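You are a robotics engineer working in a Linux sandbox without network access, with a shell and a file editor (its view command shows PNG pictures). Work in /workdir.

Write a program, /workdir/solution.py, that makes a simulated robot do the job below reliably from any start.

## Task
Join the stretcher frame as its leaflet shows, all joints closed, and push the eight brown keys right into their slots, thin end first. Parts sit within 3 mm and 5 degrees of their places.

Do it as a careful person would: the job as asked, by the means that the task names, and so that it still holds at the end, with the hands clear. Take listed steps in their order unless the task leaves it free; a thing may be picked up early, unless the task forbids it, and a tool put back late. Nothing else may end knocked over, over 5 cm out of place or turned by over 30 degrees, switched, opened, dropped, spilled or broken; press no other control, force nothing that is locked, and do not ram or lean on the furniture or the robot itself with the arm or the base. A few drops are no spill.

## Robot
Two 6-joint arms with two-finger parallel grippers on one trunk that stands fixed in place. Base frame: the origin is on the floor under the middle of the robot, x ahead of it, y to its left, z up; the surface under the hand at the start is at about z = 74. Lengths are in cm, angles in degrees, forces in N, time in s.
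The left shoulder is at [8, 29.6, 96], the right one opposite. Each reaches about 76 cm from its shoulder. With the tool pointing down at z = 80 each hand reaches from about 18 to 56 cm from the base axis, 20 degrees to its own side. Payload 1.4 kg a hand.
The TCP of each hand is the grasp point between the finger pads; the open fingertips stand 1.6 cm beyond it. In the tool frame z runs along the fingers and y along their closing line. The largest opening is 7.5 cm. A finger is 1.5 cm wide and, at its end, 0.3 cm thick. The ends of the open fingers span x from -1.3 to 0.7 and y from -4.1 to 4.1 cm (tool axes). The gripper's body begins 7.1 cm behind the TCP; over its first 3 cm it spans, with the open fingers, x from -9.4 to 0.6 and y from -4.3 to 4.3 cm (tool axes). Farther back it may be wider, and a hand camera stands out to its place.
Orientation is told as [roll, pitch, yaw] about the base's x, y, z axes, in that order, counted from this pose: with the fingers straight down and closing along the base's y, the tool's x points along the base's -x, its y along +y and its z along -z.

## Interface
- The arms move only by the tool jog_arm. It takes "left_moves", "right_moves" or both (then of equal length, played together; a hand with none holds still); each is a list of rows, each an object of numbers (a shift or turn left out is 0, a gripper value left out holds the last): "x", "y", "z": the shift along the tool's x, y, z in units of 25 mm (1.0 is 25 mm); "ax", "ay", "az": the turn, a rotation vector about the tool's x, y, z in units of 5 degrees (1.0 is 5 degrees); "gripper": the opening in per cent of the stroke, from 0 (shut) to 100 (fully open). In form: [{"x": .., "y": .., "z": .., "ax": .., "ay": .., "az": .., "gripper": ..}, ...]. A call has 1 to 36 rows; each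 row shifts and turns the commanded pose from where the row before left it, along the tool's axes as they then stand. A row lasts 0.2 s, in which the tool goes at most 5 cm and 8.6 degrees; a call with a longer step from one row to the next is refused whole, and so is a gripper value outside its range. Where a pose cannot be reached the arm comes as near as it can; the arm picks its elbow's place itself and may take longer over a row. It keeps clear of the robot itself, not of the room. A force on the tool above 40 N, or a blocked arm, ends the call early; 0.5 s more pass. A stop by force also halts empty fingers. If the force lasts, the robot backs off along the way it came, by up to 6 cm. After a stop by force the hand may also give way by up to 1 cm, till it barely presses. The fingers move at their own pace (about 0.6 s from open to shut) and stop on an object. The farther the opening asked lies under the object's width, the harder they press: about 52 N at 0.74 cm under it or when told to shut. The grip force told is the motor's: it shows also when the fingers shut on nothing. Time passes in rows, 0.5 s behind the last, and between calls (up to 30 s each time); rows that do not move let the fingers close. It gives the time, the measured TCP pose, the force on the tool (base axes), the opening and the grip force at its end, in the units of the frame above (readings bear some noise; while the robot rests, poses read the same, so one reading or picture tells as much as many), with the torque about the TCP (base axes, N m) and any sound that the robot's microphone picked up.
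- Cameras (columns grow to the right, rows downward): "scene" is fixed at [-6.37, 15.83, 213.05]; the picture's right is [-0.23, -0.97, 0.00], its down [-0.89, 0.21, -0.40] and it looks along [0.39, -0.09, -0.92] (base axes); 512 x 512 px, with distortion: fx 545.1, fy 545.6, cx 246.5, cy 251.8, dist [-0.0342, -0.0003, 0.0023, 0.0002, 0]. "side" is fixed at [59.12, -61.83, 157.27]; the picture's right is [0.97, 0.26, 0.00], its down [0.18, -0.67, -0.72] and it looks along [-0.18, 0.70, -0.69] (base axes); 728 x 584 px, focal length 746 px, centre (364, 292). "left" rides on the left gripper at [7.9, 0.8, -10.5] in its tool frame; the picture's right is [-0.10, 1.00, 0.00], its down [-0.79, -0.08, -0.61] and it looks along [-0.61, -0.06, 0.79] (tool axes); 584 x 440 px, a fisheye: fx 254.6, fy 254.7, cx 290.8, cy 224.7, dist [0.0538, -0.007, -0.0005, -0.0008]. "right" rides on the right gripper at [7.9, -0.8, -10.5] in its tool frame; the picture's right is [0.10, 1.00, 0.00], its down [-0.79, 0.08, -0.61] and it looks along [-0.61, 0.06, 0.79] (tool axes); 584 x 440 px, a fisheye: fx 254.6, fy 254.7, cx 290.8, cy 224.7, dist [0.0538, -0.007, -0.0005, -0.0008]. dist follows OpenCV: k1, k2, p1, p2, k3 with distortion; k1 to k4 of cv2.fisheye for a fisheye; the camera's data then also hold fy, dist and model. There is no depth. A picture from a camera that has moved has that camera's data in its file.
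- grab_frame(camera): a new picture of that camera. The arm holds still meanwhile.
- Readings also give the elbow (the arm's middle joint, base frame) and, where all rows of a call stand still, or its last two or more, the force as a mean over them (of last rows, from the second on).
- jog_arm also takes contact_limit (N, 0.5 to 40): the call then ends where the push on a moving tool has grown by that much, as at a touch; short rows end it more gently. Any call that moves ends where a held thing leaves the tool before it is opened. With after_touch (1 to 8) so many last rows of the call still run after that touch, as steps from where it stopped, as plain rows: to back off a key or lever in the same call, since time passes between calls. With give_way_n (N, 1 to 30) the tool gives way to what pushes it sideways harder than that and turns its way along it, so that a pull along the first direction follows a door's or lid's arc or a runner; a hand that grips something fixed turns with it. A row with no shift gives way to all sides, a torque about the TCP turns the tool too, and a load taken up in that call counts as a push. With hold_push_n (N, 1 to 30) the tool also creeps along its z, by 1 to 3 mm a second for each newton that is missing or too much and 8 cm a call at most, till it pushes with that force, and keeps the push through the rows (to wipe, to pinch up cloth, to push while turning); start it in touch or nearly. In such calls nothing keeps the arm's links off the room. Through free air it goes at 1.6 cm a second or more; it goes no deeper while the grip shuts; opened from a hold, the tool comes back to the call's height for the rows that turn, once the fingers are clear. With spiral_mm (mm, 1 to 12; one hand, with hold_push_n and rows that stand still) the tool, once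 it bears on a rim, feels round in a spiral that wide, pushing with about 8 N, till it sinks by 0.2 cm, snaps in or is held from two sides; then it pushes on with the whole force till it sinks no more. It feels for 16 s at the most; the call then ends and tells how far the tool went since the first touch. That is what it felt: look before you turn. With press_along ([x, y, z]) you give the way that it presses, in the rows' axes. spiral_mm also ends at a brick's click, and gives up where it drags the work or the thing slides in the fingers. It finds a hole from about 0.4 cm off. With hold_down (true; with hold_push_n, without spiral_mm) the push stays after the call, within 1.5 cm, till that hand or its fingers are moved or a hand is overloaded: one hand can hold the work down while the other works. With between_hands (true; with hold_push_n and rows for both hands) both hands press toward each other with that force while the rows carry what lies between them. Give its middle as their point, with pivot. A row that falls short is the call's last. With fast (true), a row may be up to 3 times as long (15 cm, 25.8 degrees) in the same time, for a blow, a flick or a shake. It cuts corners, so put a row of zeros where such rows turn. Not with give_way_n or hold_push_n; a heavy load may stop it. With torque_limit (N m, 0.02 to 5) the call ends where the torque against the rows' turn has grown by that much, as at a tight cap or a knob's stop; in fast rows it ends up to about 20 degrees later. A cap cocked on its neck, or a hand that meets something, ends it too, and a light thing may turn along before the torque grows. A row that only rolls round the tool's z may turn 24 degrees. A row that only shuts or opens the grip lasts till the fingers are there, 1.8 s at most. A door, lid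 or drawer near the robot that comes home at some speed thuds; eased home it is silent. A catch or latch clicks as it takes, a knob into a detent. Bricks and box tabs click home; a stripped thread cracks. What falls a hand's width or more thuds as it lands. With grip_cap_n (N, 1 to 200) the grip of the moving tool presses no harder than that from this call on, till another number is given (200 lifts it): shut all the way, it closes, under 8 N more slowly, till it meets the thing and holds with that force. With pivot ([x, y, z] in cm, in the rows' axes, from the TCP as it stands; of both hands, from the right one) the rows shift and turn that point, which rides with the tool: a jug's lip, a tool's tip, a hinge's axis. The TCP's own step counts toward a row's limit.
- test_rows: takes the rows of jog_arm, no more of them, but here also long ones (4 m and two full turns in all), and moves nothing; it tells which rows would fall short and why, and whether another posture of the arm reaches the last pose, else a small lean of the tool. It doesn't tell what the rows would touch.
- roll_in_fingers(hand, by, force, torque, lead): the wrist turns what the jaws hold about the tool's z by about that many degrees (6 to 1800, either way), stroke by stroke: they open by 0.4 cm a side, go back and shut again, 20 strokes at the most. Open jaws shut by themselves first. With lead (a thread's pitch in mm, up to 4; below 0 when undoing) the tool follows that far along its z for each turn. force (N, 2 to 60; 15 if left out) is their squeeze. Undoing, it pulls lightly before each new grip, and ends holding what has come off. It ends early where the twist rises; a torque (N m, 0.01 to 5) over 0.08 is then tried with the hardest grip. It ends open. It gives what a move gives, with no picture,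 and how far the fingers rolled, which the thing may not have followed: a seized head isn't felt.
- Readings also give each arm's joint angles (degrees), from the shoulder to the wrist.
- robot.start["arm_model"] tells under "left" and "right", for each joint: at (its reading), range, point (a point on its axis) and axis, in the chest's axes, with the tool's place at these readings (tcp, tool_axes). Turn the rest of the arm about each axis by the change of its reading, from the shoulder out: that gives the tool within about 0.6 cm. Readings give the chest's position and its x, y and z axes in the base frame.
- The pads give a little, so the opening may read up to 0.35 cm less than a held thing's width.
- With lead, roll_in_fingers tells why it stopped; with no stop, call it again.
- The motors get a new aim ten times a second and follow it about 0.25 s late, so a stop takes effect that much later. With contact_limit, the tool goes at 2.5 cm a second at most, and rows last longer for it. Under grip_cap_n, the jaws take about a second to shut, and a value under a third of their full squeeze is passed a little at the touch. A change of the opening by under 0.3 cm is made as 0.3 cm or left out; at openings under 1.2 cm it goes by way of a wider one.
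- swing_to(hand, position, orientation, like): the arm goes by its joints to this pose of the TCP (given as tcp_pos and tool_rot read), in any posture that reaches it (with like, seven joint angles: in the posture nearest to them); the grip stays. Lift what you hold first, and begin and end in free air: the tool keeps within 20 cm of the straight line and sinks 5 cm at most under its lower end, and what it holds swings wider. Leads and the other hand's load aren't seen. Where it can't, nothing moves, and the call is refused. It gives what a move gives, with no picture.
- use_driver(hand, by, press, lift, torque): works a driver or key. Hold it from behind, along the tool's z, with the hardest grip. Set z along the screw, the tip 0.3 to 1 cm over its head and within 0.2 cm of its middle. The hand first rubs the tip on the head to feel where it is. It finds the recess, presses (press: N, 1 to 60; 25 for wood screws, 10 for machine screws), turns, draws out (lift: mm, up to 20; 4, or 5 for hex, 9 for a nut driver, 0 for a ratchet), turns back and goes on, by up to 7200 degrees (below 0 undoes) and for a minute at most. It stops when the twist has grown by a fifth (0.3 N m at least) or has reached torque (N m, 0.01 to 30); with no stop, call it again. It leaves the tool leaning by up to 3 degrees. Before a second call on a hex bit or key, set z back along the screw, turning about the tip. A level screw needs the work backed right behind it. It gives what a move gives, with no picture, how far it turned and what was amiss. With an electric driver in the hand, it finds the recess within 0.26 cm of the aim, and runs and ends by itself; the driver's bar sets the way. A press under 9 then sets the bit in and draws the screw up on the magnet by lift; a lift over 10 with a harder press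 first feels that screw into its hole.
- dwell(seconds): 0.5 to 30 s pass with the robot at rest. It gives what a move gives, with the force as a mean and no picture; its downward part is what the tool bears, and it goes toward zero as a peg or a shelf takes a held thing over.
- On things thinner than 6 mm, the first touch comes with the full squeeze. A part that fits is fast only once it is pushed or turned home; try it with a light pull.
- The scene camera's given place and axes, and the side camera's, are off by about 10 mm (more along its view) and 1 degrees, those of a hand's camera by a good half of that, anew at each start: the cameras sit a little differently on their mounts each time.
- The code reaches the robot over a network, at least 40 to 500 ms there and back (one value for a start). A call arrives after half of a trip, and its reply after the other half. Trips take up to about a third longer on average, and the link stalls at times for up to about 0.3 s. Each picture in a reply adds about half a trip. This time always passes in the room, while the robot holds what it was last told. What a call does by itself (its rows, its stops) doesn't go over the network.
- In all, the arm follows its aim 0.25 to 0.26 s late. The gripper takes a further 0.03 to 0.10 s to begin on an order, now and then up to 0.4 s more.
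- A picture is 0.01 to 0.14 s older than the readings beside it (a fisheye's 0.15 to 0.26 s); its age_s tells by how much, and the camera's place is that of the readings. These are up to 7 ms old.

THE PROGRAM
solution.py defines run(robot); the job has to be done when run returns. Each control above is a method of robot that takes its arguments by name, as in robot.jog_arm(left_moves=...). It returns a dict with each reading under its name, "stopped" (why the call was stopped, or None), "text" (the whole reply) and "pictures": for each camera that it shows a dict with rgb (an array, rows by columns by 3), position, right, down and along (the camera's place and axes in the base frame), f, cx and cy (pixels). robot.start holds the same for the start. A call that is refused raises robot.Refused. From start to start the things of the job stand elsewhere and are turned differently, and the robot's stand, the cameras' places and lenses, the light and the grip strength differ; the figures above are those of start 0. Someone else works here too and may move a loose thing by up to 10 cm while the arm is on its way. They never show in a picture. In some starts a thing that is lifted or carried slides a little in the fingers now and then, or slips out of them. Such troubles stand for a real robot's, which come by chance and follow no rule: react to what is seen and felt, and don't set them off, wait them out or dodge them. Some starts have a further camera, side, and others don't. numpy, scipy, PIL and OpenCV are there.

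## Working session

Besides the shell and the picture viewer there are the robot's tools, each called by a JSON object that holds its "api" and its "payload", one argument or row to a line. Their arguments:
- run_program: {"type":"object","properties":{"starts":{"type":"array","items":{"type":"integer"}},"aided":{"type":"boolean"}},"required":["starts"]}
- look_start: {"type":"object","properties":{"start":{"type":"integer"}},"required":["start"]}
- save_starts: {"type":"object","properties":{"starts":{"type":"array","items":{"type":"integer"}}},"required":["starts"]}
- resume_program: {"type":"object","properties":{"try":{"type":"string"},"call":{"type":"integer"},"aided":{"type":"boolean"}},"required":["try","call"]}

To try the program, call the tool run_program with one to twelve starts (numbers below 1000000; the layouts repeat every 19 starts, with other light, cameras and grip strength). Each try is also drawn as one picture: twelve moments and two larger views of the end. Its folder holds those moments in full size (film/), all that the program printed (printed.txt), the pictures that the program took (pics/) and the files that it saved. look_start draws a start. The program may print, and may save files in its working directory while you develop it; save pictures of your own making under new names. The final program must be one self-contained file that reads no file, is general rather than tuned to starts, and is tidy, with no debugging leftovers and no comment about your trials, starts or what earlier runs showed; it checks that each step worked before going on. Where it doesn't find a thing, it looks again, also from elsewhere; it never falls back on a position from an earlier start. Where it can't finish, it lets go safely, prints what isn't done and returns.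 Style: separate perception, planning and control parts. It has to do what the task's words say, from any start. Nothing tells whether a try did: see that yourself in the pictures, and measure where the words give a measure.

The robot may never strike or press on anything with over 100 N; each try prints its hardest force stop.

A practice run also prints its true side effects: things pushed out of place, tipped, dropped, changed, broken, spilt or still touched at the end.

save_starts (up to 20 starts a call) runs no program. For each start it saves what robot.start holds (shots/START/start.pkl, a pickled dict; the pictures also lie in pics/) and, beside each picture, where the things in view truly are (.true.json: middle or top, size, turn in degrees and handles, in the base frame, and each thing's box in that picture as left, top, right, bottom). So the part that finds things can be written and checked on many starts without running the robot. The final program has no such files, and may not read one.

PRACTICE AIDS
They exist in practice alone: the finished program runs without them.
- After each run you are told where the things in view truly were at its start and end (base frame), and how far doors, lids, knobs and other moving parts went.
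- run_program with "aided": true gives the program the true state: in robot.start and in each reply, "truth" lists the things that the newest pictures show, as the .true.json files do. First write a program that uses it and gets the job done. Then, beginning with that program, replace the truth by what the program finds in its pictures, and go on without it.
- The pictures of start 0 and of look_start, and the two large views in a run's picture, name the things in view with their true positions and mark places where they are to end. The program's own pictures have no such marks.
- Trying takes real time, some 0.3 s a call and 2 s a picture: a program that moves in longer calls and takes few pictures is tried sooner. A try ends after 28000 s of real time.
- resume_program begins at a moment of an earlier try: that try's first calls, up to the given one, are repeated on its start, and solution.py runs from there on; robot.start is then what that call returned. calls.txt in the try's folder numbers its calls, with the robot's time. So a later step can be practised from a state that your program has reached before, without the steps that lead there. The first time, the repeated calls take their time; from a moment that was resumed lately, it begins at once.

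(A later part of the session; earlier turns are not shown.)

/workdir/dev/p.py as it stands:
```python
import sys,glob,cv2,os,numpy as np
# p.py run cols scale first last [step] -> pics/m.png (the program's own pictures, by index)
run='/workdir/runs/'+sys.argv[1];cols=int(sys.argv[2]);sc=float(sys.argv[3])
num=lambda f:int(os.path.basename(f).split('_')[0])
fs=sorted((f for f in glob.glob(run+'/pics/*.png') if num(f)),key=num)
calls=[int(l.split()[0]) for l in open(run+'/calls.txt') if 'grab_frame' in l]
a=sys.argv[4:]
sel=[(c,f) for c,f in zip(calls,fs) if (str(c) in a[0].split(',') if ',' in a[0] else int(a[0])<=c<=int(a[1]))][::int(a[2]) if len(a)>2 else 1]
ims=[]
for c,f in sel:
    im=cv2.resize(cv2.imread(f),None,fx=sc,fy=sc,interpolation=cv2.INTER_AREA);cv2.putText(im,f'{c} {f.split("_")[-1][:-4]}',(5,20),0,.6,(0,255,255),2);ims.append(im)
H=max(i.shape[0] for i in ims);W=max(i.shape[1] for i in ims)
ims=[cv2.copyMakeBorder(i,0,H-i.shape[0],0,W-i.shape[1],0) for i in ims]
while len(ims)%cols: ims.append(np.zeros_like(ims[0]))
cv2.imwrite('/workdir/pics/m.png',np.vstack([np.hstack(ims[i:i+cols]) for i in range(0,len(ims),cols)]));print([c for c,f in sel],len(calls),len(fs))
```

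```bash
cd /workdir && sed -n 1,200p src/80_job.py
```

```text
# ======================================================================================
# The job
# ======================================================================================

MOST_STEPS = 160
SURE_FACING = 1.5
SEARCH_AREAS = lattice((38, 58), (-25, -5, 15, 35, 50), [TABLE_Z])


class Job:
    """Does, step by step, the first thing on the leaflet that is not yet seen to be done."""

    def __init__(self, robot):
        self.eyes = Eyes(robot)
        self.world, self.planner = self.eyes.world, Planner(self.eyes)
        self.skills = Skills(robot, self.planner)
        self.tries = Counter()
        self.tip_sides = {}         # to which side each bar that has rolled over is to be tipped
        self.frame = None           # known once the stamped bar lies at the site
        self.checked = False        # nothing was touched since the last look over the whole frame
        self.keying = False         # the frame was seen to be closed, so the keys are next
        self.stuck = False          # no plan was found for the last step

    def may_try(self, limit, *what):
        self.tries[what] += 1
        return self.tries[what] <= limit

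    def run(self):
        try:
            for _ in range(MOST_STEPS):
                try:
                    self.skills.recover(self.frame)
                    steps = (self.find_parts, self.rethink, self.get_acquainted, self.right_bars,
                             self.join, self.key_up, self.close_up)
                    if not any(step() for step in steps):
                        break
                except (Setback, ValueError) as setback:        # ValueError: a picture can't be evaluated
                    self.note(setback)
        except GiveUp as reason:
            print("Stopped:", reason)
        finally:
            self.finish()

    def note(self, setback):
        self.stuck = isinstance(setback, Impasse)
        if not self.stuck:
            self.planner.shunned += self.skills.aimed
        if not self.may_try(40, "setback"):
            raise GiveUp(setback)

    def rethink(self):
        """After an impasse, looks at the bench anew and, while nothing is joined, chooses the site again."""
        if not self.stuck:
            return False
        self.stuck = False
        self.tries["rethink"] += 1
        loose = self.world.loose_bars
        if self.tries["rethink"] > 1 and loose:
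            bar = loose[self.tries["rethink"] % len(loose)]
            self.skills.view(apply(bar.pose, footprint(bar.shape) * (1, 1, -1)))
        self.skills.survey()
        if not (self.frame and any(map(self.frame.entered, self.frame.pieces))):
            self.planner.choose_site()
            self.frame = None
        return True

    def find_parts(self):
        for thing in self.world.all:
            if thing.lost and self.may_try(24, "find", thing):
                self.tip_sides.pop(thing, None)
                self.look_for(thing, self.tries["find", thing])
                for other in self.world.things:
                    del self.tries["find", other]
                return True
            if thing.lost and thing.shape is not KEY:
                raise GiveUp("a part can't be found")
        return False

    def look_for(self, thing, turn):
        """Looks for a lost part: by turns where it last was, from the fixed camera, and all over the bench."""
        thing.tumbled |= turn > 2 and thing.shape.kind in ROLLED and self.planner.site is not None
        if turn % 4 == 2 or self.eyes.terrain is None:
            return self.skills.survey()
        last = thing.pose if thing.pose is not None else self.world.rack.pose
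        if turn in (1, 3, 5, 9, 13) and last is not None:
            centre = level(last, TABLE_Z)[:3, 3]
        else:
            self.tries["area"] += 1
            centre = SEARCH_AREAS[7 * self.tries["area"] % len(SEARCH_AREAS)]
        view = self.skills.view(centre + lattice((-8, 0, 8), (-8, 0, 8), [0]), height=88.0)
        if thing.lost and thing.shape is KEY and thing.pose is not None and turn > 1:
            self.topple(thing, self.eyes.stray(view, centre))

    def topple(self, key, stray):
        """Makes a key that leans or stands on its edge lie flat, so that it can be found and taken."""
        if stray is not None and self.may_try(6, "topple", key):
            key.pose, self.checked = stray, False
            self.tries["find", key] = 2
            self.skills.rake(self.frame, *self.planner.rake_for(stray))

    def get_acquainted(self):
        """Looks closely at the parts with both hands, which also shows the arms' errors; then chooses the site."""
        world, eyes = self.world, self.eyes
        if self.planner.site is not None:
            return False
        for name, things in (("right", world.keys), ("left", world.longs + world.pieces)):
            if self.may_try(3, "first looks", name):
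                points = np.array([thing.pose[:3, 3] for thing in things if not thing.lost] or [world.rack.pose[:3, 3]])
                self.skills.view(points, names=[name], height=92.0 - 2 * self.tries["first looks", name])
                return True
        for thing in world.longs + world.pieces:
            known = eyes.stamp_known() if thing.shape is LONG else eyes.brace_known()
            if not known and self.may_try(2, "kind", thing):
                self.skills.view(apply(thing.pose, footprint(thing.shape) * (1, 1, -1)))
                return True
            if self.see_holes(thing, "first"):
                return True
        self.skills.survey()
        self.planner.choose_site()
        return True

    def see_holes(self, bar, occasion):
        """Looks at the face in which a bar's holes are believed to be, unless they were seen."""
        if bar.shape is BRACE or bar.facing >= SURE_FACING or not self.may_try(3, "holes", bar, occasion):
            return False
        holes = bar.shape.holes[np.abs(bar.shape.holes[:, 0]) < CORNER_AT - 1]
        self.skills.view(apply(bar.pose, holes), bar.pose[:3, 1], height=84.0)
        return True

    def right_bars(self):
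        """Tips a bar that has rolled onto its side back, to the side from which it came."""
        for bar in self.world.longs + self.world.pieces:
            if bar.shape is bar.shape.kind:
                self.tip_sides.pop(bar, None)
            elif not self.may_try(16, "tip", bar):
                raise GiveUp("a bar lies on its side")
            elif bar not in self.tip_sides:
                view = self.skills.view(apply(bar.pose, footprint(bar.shape) * (0.7, 1, -1)))
                self.tip_sides[bar] = 1 if holes_on_top(view, bar) else -1
                return True
            else:
                side = self.tip_sides[bar]
                way, zones = self.planner.tipping_for(bar, side)
                for blocker in self.planner.lying_in(zones, bar):
                    return self.bring(blocker, clear=zones)
                return self.bring(bar, [way], finish=functools.partial(self.skills.tip_over, side=side))
        return False

    def join(self):
        """The stamped bar, the short bars, the brace and the other long bar, in this order."""
        world, planner, frame = self.world, self.planner, Frame(self.world)
        stamped, closing = frame.stamped, frame.closing
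        frame.keep_solid()
        if self.keying and self.frame and not (self.checked or frame.entered(closing)):
            return self.look_over()
        off = difference(stamped.pose, planner.site)
        begun = any(map(frame.entered, frame.pieces)) and self.frame
        placed = begun or (norm(off[:2]) < (2.0 if self.frame else 0.4) and abs(off[5]) < (6 if self.frame else 1.5))
        self.frame, world.joined = (frame, frame.bars()) if placed else (None, [])
        world.joined += [key for key in frame.keys if key.host]
        if not placed:
            return self.lay_stamped(frame)
        if not frame.entered(closing):
            if self.see_holes(stamped, "laid"):
                return True
            for piece in frame.pieces:
                if not frame.lined_up(piece, STAGING_GAP + 1.0):
                    return self.stage(piece)
                if not frame.entered(piece):
                    return self.see_holes(piece, "laid") or self.see_joint(piece) or self.slide(piece)
            if not self.checked:
                return self.look_over()
            piece = frame.astray()
            if piece and self.may_try(3, "straighten", piece, self.tries["slide", closing]):
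                return self.slide(piece)
            if not frame.lined_up(closing, planner.wait - FRAME_DEPTH + 4):
                gaps = (planner.wait - FRAME_DEPTH, STAGING_GAP + 0.5)
                return self.bring(closing, [[frame.place_of(closing, gap)] for gap in gaps])
            return self.see_holes(closing, "laid") or self.slide(closing)
        if not self.keying:
            self.keying = not self.close_up()
            return True
        adrift = abs(planner.drift(frame)) > 3 and not all(map(frame.keyed, frame.slots)) and planner.press_for(frame)[2] > 0
        return (frame.openness() > 0.8 or adrift) and self.may_try(16, "press again") and self.press()

    def lay_stamped(self, frame):
        """Lays the stamped bar at the site, once the other bars lie where it will not be in their way."""
        planner = self.planner
        zones = zones_at(LONG, planner.site)
        if frame.closing in planner.lying_in(planner.lanes() + zones):
            return self.bring(frame.closing, [[planner.waiting_place()]])
        for bar in frame.homes:
            if planner.hemmed_in(bar) and self.may_try(4, "free", bar):
                return self.bring(bar, [[planner.waiting_place()]] * (bar is frame.closing), zones + [planner.behind()])
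        return self.bring(frame.stamped, [[planner.site]])

    def stage(self, piece):
        """Lays a piece before its mortise in the stamped bar; the other long bar has to wait beyond it."""
        frame, place = self.frame, self.frame.place_of(piece, STAGING_GAP)
        if frame.closing in self.planner.lying_in(zones_at(piece.shape, place)):
```

```bash
cd /workdir && sed -n 200,360p src/80_job.py; sed -n 1,320p src/60_plan.py
```

```text
        if frame.closing in self.planner.lying_in(zones_at(piece.shape, place)):
            return self.bring(frame.closing, [[frame.place_of(frame.closing, self.planner.wait - FRAME_DEPTH + 0.1)]])
        return self.bring(piece, [[place]])

    def see_joint(self, piece):
        """After a slide that has failed, takes a fresh look at the joint."""
        failures, stamped = self.tries["slide", piece], self.frame.stamped
        if not failures or not self.may_try(1, "joint", piece, failures):
            return False
        self.world.unsettle(stamped)
        self.world.unsettle(piece)
        around = lattice(self.frame.homes[piece][0, 3] + np.array([-2, 2]), (-1.6, 1.6, 5), [1])
        self.skills.view(apply(stamped.pose, around))
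        return True

    def look_over(self):
        """Looks over the frame, one end after the other."""
        self.skills.jolt(self.frame)
        for key in self.world.keys:
            if key.host:
                self.world.loosen([key], (0.08, 0.04, 0, 0, 0, 1.5), key.pose)
        for side in (1, -1):
            self.skills.view(apply(self.frame.stamped.pose, lattice(side * np.array([13.2, 18.4]), (1.6, 15.2), [1])))
        self.checked = True
        return True

    def close_up(self):
        """Presses the frame shut if a joint is seen to be open."""
        if not self.checked:
            return self.look_over()
        allowed = 0.15 + 0.02 * self.tries["press", self.keying]
        return self.frame.openness() > allowed and self.may_try(5, "press", self.keying) and self.press()

    def press(self):
        self.checked = False
        bar, grasp, farther = self.planner.press_for(self.frame)
        if grasp.blockers:
            return self.bring(grasp.blockers[0], clear=zones_at(LONG, bar.pose, 1.0))
        self.skills.press(self.frame, bar, grasp, farther)
        return True

    def slide(self, bar):
        frame = self.frame
        if not self.may_try(20, "slide", bar):
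            raise GiveUp("a joint does not close")
        self.checked = False
        way = np.array([frame.place_of(bar, gap) for gap in np.linspace(0, frame.misfit(bar).gap, 4)])
        ends = [Zone(where, bar.shape.core[:2] + 0.2) for where in way]
        grasp = self.planner.hold_for([bar.pose, way[0]], holds_for(bar.shape)[0], bar)
        blockers = grasp.blockers + self.planner.lying_in(ends, bar, *frame.pieces, frame.closing)
        if blockers:
            return self.bring(blockers[0], clear=zones_at(bar.shape, way[0]) + zones_at(bar.shape, bar.pose, 1.0))
        self.skills.slide(frame, bar, grasp)
        return True

    def key_up(self):
        """The keys of the long bars, then those of the short bars."""
        frame, planner = self.frame, self.planner
        for number, slot in enumerate(frame.slots):
            key = frame.key_in(slot)
            spare = [key for key in frame.keys if not key.lost and not key.host]
            done = frame.keyed(slot) and (slot.seats(key) or not self.may_try(2, "reseat", number))
            if done or not (key or spare) or not self.may_try(16, "slot", number):
                continue
            self.checked = False
            if key and slot.tip_of(key)[0] > KEY_HELD:
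                grasp = planner.hold_for([slot.key_at(KEY_HOME)], squeezes_for(slot.corner), slot.bar, *frame.keys)
                if not self.skills.squeeze(frame, slot, key, grasp):
                    self.doubt_key(slot, key)
            elif key:
                grasp = planner.hold_for([key.pose, slot.key_at(KEY_ENTRY, True)], holds_for(KEY)[0], *frame.keys)
                self.skills.enter(self.skills.take(key, grasp.name, grasp.hold), frame, slot)
            else:
                key = min(spare, key=lambda k: norm(k.pose[:2, 3] - slot.key_at(0)[:2, 3]) + 20 * k.pose[2, 3]
                          + 30 * self.tries["take", k])
                self.bring(key, [[slot.key_at(KEY_READY, True), slot.key_at(KEY_ENTRY, True)]],
                           finish=lambda arm, _: self.skills.enter(arm, frame, slot))
            return True
        return False

    def doubt_key(self, slot, key):
        """The jaws have missed a key that was left in its slot: it is looked for there once, then elsewhere."""
        if self.may_try(1, "missed", key, slot.bar, slot.at):
            self.skills.view(key.pose[None, :3, 3], unit(UP + slot.bar.pose[:3, 1]))
        else:
            self.world.lose(key)

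    def free_key(self, key):
        """A key can't be taken as it lies: by turns it and what is around it are looked at, it is dragged and swept."""
        self.tries["take", key] += 1
        turn = self.tries["take", key] % 4
        if turn == 1 and key in self.skills.view(key.pose[None, :3, 3]).misfits:
            self.world.lose(key)
        elif turn == 2:
            self.skills.survey()
        elif turn == 3:
            self.skills.drag(key, *self.planner.drag_for(key))
        elif turn == 0:
            self.world.lose(key)
            self.topple(key, level(key.pose, TABLE_Z))
        return True

    def bring(self, thing, goals=(), clear=(), finish=None):
        """One step toward getting a part to a goal or, without goals, out of the zones to keep clear.

        At the goal it is laid down, unless finish tells what to do there.
        """
        planner, skills = self.planner, self.skills
        if len(clear) > 12:
            raise Impasse("the parts block each other")
        if len(goals) and not finish:
            zones = zones_at(thing.shape, goals[0][0])
            for blocker in planner.lying_in(zones, thing):
                return self.bring(blocker, clear=zones)
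        route = Route(planner, thing, goals, clear)
        if not route.possible:
            raise Impasse("no hand reaches the place for a part")
        most_skew = max(23 - 7 * self.tries["take", thing], 8)
        plan = route.grasp(most_skew)
        if thing.shape is KEY and (not plan or self.tries["take", thing] % 8 == 3):
            return self.free_key(thing)
        plan = plan or planner.pull_for(thing, most_skew) or route.grasp(23, DARING)
        if not plan:
            raise Impasse("a part lies out of reach")
        if plan.blockers:
            around = [Zone(thing.pose, thing.shape.half[:2] + (2, 5))]
            return self.bring(plan.blockers[0], clear=[*clear, *around])
        if isinstance(plan, Pull):
            skills.pull(thing, plan)
            return True
        self.tries["take", thing] += 1
        arm = skills.take(thing, plan.name, plan.hold)
        skills.lift(arm)
        del self.tries["take", thing]
        where, path, is_goal = route.destination(plan.name, plan.hold.final)
        planner.laid[thing] += [(where, thing.grip)] * (not is_goal)
        skills.carry(arm, path)
        (finish if is_goal and finish else skills.lay)(arm, where)
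        return True

    def finish(self):
        """Leaves the hands empty and clear, and tells what is not done."""
        for _ in range(3):
            try:
                self.skills.recover(self.frame)
                self.skills.park(*HANDS)
                break
            except Setback:
                continue
        frame = self.frame
        if not frame or not all(map(frame.entered, frame.homes)):
            print("Not done: the frame is not joined, and the keys are not in.")
            return
        missing = sum(not frame.keyed(slot) for slot in frame.slots)
        if frame.openness() > 0.3:
            print("Not done: a joint is not closed.")
        if missing:
            print(f"Not done: {missing} of the keys are not right in.")


def run(robot):
# ======================================================================================
# Planning: where to build, how to get each part there, and where to look from
# ======================================================================================

REGRASP = 3.0       # the cost of laying a part down and taking it again

Grasp = namedtuple("Grasp", "name hold cost blockers")
Pull = namedtuple("Pull", "name hold length result cost blockers")


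class Route:
    """The cheapest way to get a part to one of some goals, by way of free spots; without goals, to any free spot.

    A goal is a list of poses that the part passes in one hold; it is carried to the first of them.
    """

    def __init__(self, planner, thing, goals=(), clear=()):
        self.hands, self.thing, self.goals = planner.world.hands, thing, np.array(goals)
        self.space = space = planner.space(thing)
        self.upright, self.holds = upright, _ = holds_for(thing.shape)
        self.spots, price = planner.spots(thing.shape, space, clear)
        price += sum(3 * likeness(self.spots, where, 8) for where, _ in planner.laid[thing])
        worn = sum(3 * likeness(upright.tools, inverse(grip), 8) for _, grip in planner.laid[thing][3:])
        places = np.array([space.free_holds(hand, self.spots, upright) + worn for hand in self.hands.values()])
        self.goal_space = planner.space(*planner.world.keys) if thing.shape is KEY else space
        final = np.full((len(HANDS), len(upright.costs)), np.inf)
        if len(goals):
            price += 0.005 * np.abs(wrap(yaw_of(self.spots) - yaw_of(self.goals[0, 0])))
            final = np.min([[self.goal_space.free_holds(hand, self.goals, upright, least).max(1).min(0)
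                             for hand in self.hands.values()] for least in (LEAST_MARGIN, DARING)], 0)
        self.to_go = np.full(len(price), np.inf) if len(goals) else price
        for _ in range(3):
            by_spot = (places + self.to_go[:, None]).min(1, initial=np.inf)
            if len(goals):
                onward = np.minimum(final, by_spot)
                self.to_go = (places + onward[:, None]).min((0, 2)) + REGRASP + price
        repeats = len(self.holds.costs) // len(upright.costs)
        self.direct, self.by_spot = np.where(self.holds.finals, np.tile(final, repeats), np.inf), np.tile(by_spot, repeats)
        self.to_go = self.to_go + 0.02 * np.linalg.norm(self.spots[:, :2, 3] - thing.pose[:2, 3], axis=1)

    @property
    def possible(self):
        return np.isfinite(self.direct).any() or np.isfinite(self.by_spot).any()

    def grasp(self, most_skew, least=LEAST_MARGIN):
        """The best hold to begin with, or None if the part can't be taken where it lies."""
        options = []
        for (name, hand), direct, by_spot in zip(self.hands.items(), self.direct, self.by_spot):
            cost, touched = self.space.rate_holds(hand, self.thing.pose, self.holds, least)
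            cost[np.abs(self.holds.skews) > most_skew] = np.inf
            families = [(self.holds, cost + self.onward(hand, cost, direct, by_spot), touched)]
            if self.thing.shape is KEY:
                cost, touched = self.space.rate_holds(hand, self.thing.pose, key_shifts(), least)
                families.append((key_shifts(), cost + self.to_go.min(initial=np.inf), touched))
            for holds, cost, touched in families:
                best = cost.argmin()
                options.append(Grasp(name, holds[best], cost[best], self.space.named(touched[best])))
        best = min(options, key=lambda option: option.cost)
        return best if np.isfinite(best.cost) else None

    def onward(self, hand, cost, direct, by_spot):
        """What follows on each hold: the way by a spot, except for the best hold that does get the part to a goal."""
        onward, tried = by_spot.copy(), set()
        for k in np.argsort(cost + direct):
            if cost[k] + direct[k] >= (cost + by_spot).min():
                break
            upright = k % len(self.upright.costs)
            if upright not in tried:
                tried.add(upright)
                tool = in_reach(hand, shifted(self.thing.pose @ self.holds.tools[k], LOW_LIFT * UP))
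                grip = inverse(self.upright.tools[upright])
                if any(self.space.carry(hand, self.thing.shape, tool, grip, goal[0]) for goal in self.goals):
                    onward[k] = direct[k]
                    break
        return onward

    def destination(self, name, may_finish):
        """With the part in hand: where to take it, the path, and whether that is a goal."""
        hand, thing, to_tool = self.hands[name], self.thing, inverse(self.thing.grip)
        cost, touched = self.space.rate(hand, shifted(self.spots @ to_tool, 0.4 * UP), hand.opening + 1.3, 1.0)
        options = list(zip(np.where(touched, np.inf, cost) + self.to_go, self.spots, itertools.repeat(False)))
        for least in (0.0, DARING) if may_finish and len(self.goals) else ():
            cost, touched = self.goal_space.rate(hand, self.goals @ to_tool, hand.opening + 1.3, least)
            options += zip(np.where(touched, np.inf, cost).max(1), self.goals[:, 0], itertools.repeat(True))
        tried = Counter()
        for cost, where, is_goal in sorted(options, key=lambda option: option[0]):
            tried[round(yaw_of(where))] += not is_goal
            if np.isfinite(cost) and (is_goal or tried[round(yaw_of(where))] <= 4):
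                path = self.space.carry(hand, thing.shape, hand.tool, thing.grip, where)
                if path:
                    return where, path, is_goal
        raise Setback("no way to carry the part on")


class Planner:
    """Chooses the frame's site, holds, pulls and viewpoints from what is believed."""

    def __init__(self, eyes):
        self.eyes, self.world = eyes, eyes.world
        self.site = None        # the stamped bar's pose in the finished frame
        self.wait = LEAST_WAIT  # how far from it the other long bar waits
        self.sites = []         # all that were chosen so far
        self.laid = defaultdict(list)       # the spots on which each part has been laid, and from which grips
        self.viewed = []        # where the hands' cameras have looked from
        self.shunned = []       # the hands and poses at which something went wrong

    def space(self, *without):
        things = [thing for thing in self.world.things if thing not in without]
        fixed = [thing for thing in things if thing in self.world.joined or thing.shape is RACK]
        return Space(self.eyes.terrain, [thing for thing in things if thing not in fixed], fixed, self.shunned[-12:])

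    def choose_site(self):
        """Finds the place on the bare bench at which the hands do all the joining and keying most easily."""
        space = Space(self.eyes.terrain, fixed=[self.world.rack])
        sites = flat(*lattice(np.arange(42, 64, 0.75), np.arange(-34, 35, 2), [BAR_Z], 90 + np.arange(-12, 13, 4)).T)
        around = lattice(np.linspace(-22.5, 22.5, 31), np.linspace(-4, LEAST_WAIT + 1.5, 18), [0])
        cells = cells_of(apply(sites, around))
        sites = sites[(space.bench[cells] & (space.hard[cells] <= TABLE_Z)).all(1)]
        if not len(sites):
            raise Impasse("no room on the bench for the frame")
        longs = [Body(LONG, home) for home in (pose(), CLOSING_HOME)]
        shorts = [Body(SHORT, home) for home in SHORT_HOMES]
        tasks = [(bar.pose, holds_for(bar.shape)[0]) for bar in longs + shorts + [Body(LONG, flat(0, LEAST_WAIT, 0, 180))]]
        for slot in slots_of(longs, shorts):
            tasks += [(slot.key_at(KEY_ENTRY + 0.6), holds_for(KEY)[0]), (slot.key_at(KEY_HOME), squeezes_for(slot.corner))]
        cost = np.zeros(len(sites))
        for where, holds in tasks:
            each = [space.rate_holds(hand, sites @ where, holds)[0].min(1) for hand in self.world.hands.values()]
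            cost += np.minimum(np.min(each, 0), 50)
        cost += 0.05 * np.abs(yaw_of(sites) - 90)
        for site in self.sites[1:]:     # the first choice may have rested on a faulty map; later ones aren't made again
            cost += 8 * np.exp(-np.linalg.norm(sites[:, :2, 3] - site[:2, 3], axis=1) / 3)
        self.site, self.wait = sites[cost.argmin()], LEAST_WAIT
        self.sites.append(self.site)
        while self.wait < LEAST_WAIT + 2:
            beyond = self.waiting_place() @ pose((0, -0.5, 0))
            cells = cells_of(apply(beyond @ pose((0, -0.5, 0)), footprint(LONG)))
            reached = min(space.rate_holds(hand, beyond, holds_for(LONG)[0])[0].min() for hand in self.world.hands.values())
            if not (space.bench[cells] & (space.hard[cells] <= TABLE_Z)).all() or reached > 3:
                break
            self.wait += 0.25

    def lanes(self):
        """The strips in which the three short pieces are laid down and slid home."""
        return [Zone(self.site @ flat(at, FRAME_DEPTH / 2 + STAGING_GAP, 0, 90), np.array([9.3, 3.9]))
                for at in (CORNER_AT, 0, -CORNER_AT)]

    def behind(self):
        """The strip behind the stamped bar in which the fingers would find no room beside a part."""
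        return Zone(self.site @ pose((0, -3.7, 0)), np.array([21.0, 2.1]))

    def hemmed_in(self, bar):
        """Whether the stamped bar, at the site or pushed a little beyond, would keep the hands from this bar."""
        stamped = [Body(LONG, self.site @ pose((0, -drift, 0))) for drift in (0, 1.5)]
        space = Space(self.eyes.terrain, fixed=stamped + [self.world.rack])
        costs = [space.rate_holds(hand, bar.pose, holds_for(bar.shape)[1])[0] for hand in self.world.hands.values()]
        return not np.isfinite(costs).any()

    def waiting_place(self):
        return self.site @ flat(0, self.wait, 0, 180)

    def spots(self, shape, space, clear):
        """Free level poses for a part outside the zones to keep clear, and a price for each."""
        rows = lattice(CORNER_AT / 6 * np.arange(-22, 23), self.wait / 8 * np.arange(-4, 11),
                       [rest_height(shape) - BAR_Z], np.arange(0, 360, 30))
        spots = level(self.site, BAR_Z) @ flat(*rows.T)
        points = apply(spots, footprint(shape))
        cells = cells_of(points)
        room = space.room()[cells].min(1)
        wider = [Zone(zone.pose, zone.half + 0.25) for zone in clear]
        free = space.bench[cells].all(1) & (room > (1.8 if shape is KEY else 0.2)) & ~within(points, wider)
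        price = 0.4 * np.maximum(3 - room, 0) + 0.6 * space.brink[cells_of(spots[:, :3, 3])]
        if shape is not KEY:
            later = self.lanes() + zones_at(LONG, self.site, 0.55) + zones_at(LONG, self.waiting_place(), 0.55)
            price += 2.0 * sum(within(points, [zone]) for zone in later) + 6.0 * within(points, [self.behind()])
        return spots[free], price[free]

    def lying_in(self, zones, *without):
        """The loose parts that reach into these zones."""
        return [thing for thing in self.space(*without).things if within(apply(thing.pose, footprint(thing.shape)), zones)]

    def hold_for(self, poses, holds, *without):
        """The best hold that serves at all of these poses of a part; if it must be, close to the arm's limits."""
        space, options = self.space(*without), []
        for (name, hand), least in itertools.product(self.world.hands.items(), (LEAST_MARGIN, DARING)):
            cost, touched = space.rate_holds(hand, np.array(poses), holds, least)
            best = cost.max(0).argmin()
            bits = np.bitwise_or.reduce(touched[:, best])
            options.append(Grasp(name, holds[best], cost[:, best].max(), space.named(bits)))
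        best = min(options, key=lambda option: option.cost)
        if not np.isfinite(best.cost):
            raise Impasse("no hand reaches the part")
        return best

    def drift(self, frame):
        """How far the frame has been pushed beyond its site, to the stamped bar's side."""
        return (self.site - frame.stamped.pose)[:3, 3] @ self.site[:3, 1]

    def press_for(self, frame):
        """The long bar by which to press the frame shut, the hold, and how far to push on toward the site."""
        drift, options = self.drift(frame), []
        for bar, side, price in ((frame.closing, -1, 0.0), (frame.stamped, 1, 1.0 - 4 * drift)):
            farther = np.clip(side * drift - 1.0, 0, 4)
            with contextlib.suppress(Setback):
                grasp = self.hold_for([bar.pose, bar.pose @ pose((0, 0.8 + farther, 0))], holds_for(LONG)[0], bar)
                options.append((grasp.cost + price, bar, grasp, farther))
        if not options:
            raise Impasse("no hand reaches the frame")
        return min(options, key=lambda option: option[0])[1:]

    def tipping_for(self, bar, side):
        """The poses through which a bar that lies on its side is best tipped upright, and the zones to clear for it."""
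        crowded = self.space(bar)
        space = self.space(bar, *crowded.things)
        spots, _ = self.spots(bar.shape, space, ())
        swept = lattice(np.linspace(-1, 1, 21) * bar.shape.half[0], side * np.array([1.5, 3.5, 5.5]), [0])
        cells = cells_of(apply(spots, swept))
        spots = spots[(space.bench[cells] & (space.room()[cells] > 0.5)).all(1)]
        zones = [Zone(pose((0, side * 1.5, 0)), bar.shape.half[:2] + (0.8, 3.5)), Zone(pose((0, side * 6, 0)), (11, 8.5))]
        cost = 0.05 * np.linalg.norm(spots[:, :2, 3] - bar.pose[:2, 3], axis=1)
        cost += 0.6 * space.brink[cells_of(apply(spots, swept))].mean(1)
        for thing in crowded.things:
            cost += 2 * REGRASP * within(apply(np.linalg.inv(spots) @ thing.pose, footprint(thing.shape)), zones)
        last = tipped(bar.shape, side, TIPPING)
        way = [pose(), tipped(bar.shape, side, TIPPING / 2), last, last @ pose(6 * UP)]
        way = shifted(way, np.outer((0, 0.5, 0.5, 0.5), UP))
        chosen, holds = np.argsort(cost)[:900], holds_for(bar.shape)[0]
        cost = cost[chosen] + np.min([(crowded.rate_holds(hand, spots[chosen, None] @ way, holds)[0].max(1)
                                       + np.minimum(space.free_holds(hand, bar.pose, holds), 5 * REGRASP)).min(1)
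                                      for hand in self.world.hands.values()], 0)
        if not np.isfinite(cost.min(initial=np.inf)):
            raise Impasse("no room to tip a bar upright")
        spot = spots[chosen[cost.argmin()]]
        touched = [Zone(thing.pose, thing.shape.half[:2] + 4) for thing in self.hold_for(spot @ way, holds, bar).blockers]
        return spot @ way, [Zone(spot @ zone.pose, np.array(zone.half)) for zone in zones] + touched

    def drag_for(self, key):
        """Where to drag a key that can't be taken as it lies, and the touch for that."""
        space = self.space(key)
        steps = lattice(np.arange(-4, 5), np.arange(-4, 5), [0])
        ways = shifted(np.tile(key.pose, (4, len(steps), 1, 1)), np.linspace(0.25, 1, 4)[:, None, None] * steps)
        room = space.room()[cells_of(apply(ways, footprint(KEY)))]
        cost = np.min([space.free_holds(hand, ways[-1], holds_for(KEY)[1]).min(1) for hand in self.world.hands.values()], 0)
        cost += 0.5 * np.linalg.norm(steps, axis=1) + 20 * (room == 0).mean((0, 2)) - np.minimum(room[-1].min(1), 3)
        cost += 0.7 * space.brink[cells_of(ways[-1, :, :3, 3])]
        if not np.isfinite(cost.min()):
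            raise Impasse("a key can't be taken where it lies")
        return self.hold_for([key.pose, ways[-1, cost.argmin()]], key_touches(), key), steps[cost.argmin()]

    def rake_for(self, stray):
        """A hold and a way for the fingertips that lead across a stray key toward free space."""
        space, options = self.space(), []
        welcome = np.minimum(space.room(), 3) - space.brink
        for angle, height in itertools.product(range(0, 360, 30), (0.7, RACK_TOP)):
            across = (stray @ flat(0, 0, 0, angle))[:3, 0]
            along = abs(across @ stray[:3, 0])
            offsets = np.linspace(-1.4 - 2 * along, 1.5, 4)
            way = shifted(np.tile(level(stray, TABLE_Z + height), (4, 1, 1)), np.outer(offsets, across))
            with contextlib.suppress(Setback):
                grasp = self.hold_for(way, key_touches())
                beyond = welcome[cells_of(stray[:3, 3] + 4 * across)]
                options.append((grasp.cost + 4 * along + 8 * height - beyond, grasp, way))
        if not options:
            raise Impasse("a key can't be reached where it lies")
        return min(options, key=lambda option: option[0])[1:]

    def pull_for(self, bar, most_skew):
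        """The best way to draw a bar that lies too far off toward an arm, if there is one."""
        space, hooks, holds = self.space(bar), hooks_for(bar.shape), holds_for(bar.shape)[1]
        allowed = np.abs(holds.skews) <= most_skew
        places, sides = np.round(hooks.tools[:, :3, :] @ (0.1, 0, 0.6, 1), 1)[:, 0], np.sign(hooks.skews)
        options = []
        for name, hand in self.world.hands.items():
            side = np.sign((bar.pose[:3, 3] - hand.kinematics.base) @ bar.pose[:3, 1])
            cost, touched = space.rate_holds(hand, bar.pose @ pose((0, 0.3 * side, 0)), hooks)
            for at, length in itertools.product(np.unique(places), (2.5, 4.5, 7.0)):
                best = np.where((places == at) & (sides == side), cost, np.inf).argmin()
                poses = [bar.pose @ drawn(bar.shape, at, -side * part) for part in np.linspace(0.5, length + 0.7, 5)]
                if not np.isfinite(cost[best]) or places[best] != at or abs(yaw_of(inverse(bar.pose) @ poses[-1])) > 30:
                    continue
                cells = cells_of(apply(np.array(poses), footprint(bar.shape)))
                if not space.bench[cells].all() or (space.hard[cells] > TABLE_Z).any():
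                    continue
                result = bar.pose @ drawn(bar.shape, at, -side * length)
                after = min(min(space.rate_holds(other, result, holds)[0][allowed].min(),
                                14 - 0.3 * min(other.margins(result @ holds.tools[allowed]).max(), 0))
                            for other in self.world.hands.values())
                bits = touched[best] | np.bitwise_or.reduce(space.labels[cells], None)
                options.append(Pull(name, hooks[best], length, result,
                                    cost[best] + after + BLOCKED * (bits != 0), space.named(bits)))
        return min(options, key=lambda option: option.cost, default=None)

    def viewpoint(self, points, normal, names=HANDS, height=86.0):
        """The hand and pose from which to see these points of a face best, other than those used lately."""
        space, options = self.space(), []
        for name in names:
            hand = self.world.hands[name]
            tools = shifted(view_poses(), (*hand.kinematics.base[:2], height))
            cameras = tools @ hand.mount
            rays = points - cameras[:, None, :3, 3]
            pixels = hand.lens.pixels(rays @ cameras[:, :3, :3])
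            fingers = Body(gripper_shape(7.5, 0.6), inverse(hand.mount), rides=True)
            clear = cv2.erode((hand.lens.usable & ~silhouette(hand.lens, [fingers]).astype(bool)).astype(np.uint8), disc(12))
            facing = np.maximum(-unit(rays) @ normal, 0)
            worth = (sample(clear, pixels) * facing ** 1.5 * 25 / np.maximum(np.linalg.norm(rays, axis=-1), 20)).mean(1)
            cost = space.rate(hand, tools, 7.5, 6.0)[0] + 50 * (space.rise(hand_at(tools, 7.5), 2.5) > 0)
            for used in self.viewed[-5:]:
                cost += 8 * np.exp(-np.linalg.norm(cameras[:, :3, 3] - used, axis=1) / 6)
            score = worth - 0.03 * cost
            options.append((score.max(), name, tools[score.argmax()]))
        _, name, tool = max(options, key=lambda option: option[0])
        self.viewed.append((tool @ self.world.hands[name].mount)[:3, 3])
        return name, tool


def drawn(shape, at, length):
    """How a bar moves, in its own frame, when it is drawn sideways at this place: off its middle, it swings."""
    if at == 0:
        return pose((0, length, 0))
    arm = np.sign(at) * np.hypot(at, 0.95 * shape.half[0])
```

```bash
cd /workdir && python3 dev/p.py 063_start140 4 0.62 60,63,66,70,75,80,85,88,91,94,97,102,104,107,115,117,124,126,131,133,140,142,147,151,161,164,173,175,182,184,191,193,198,202,211,214,220,222,230,234
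```

```text
[70, 85, 102, 104, 107, 115, 117, 124, 126, 131, 133, 140, 142, 147, 151, 161, 164, 173, 175, 182, 184, 191, 193, 198, 202, 211, 214, 220, 222, 230, 234] 136 136
```

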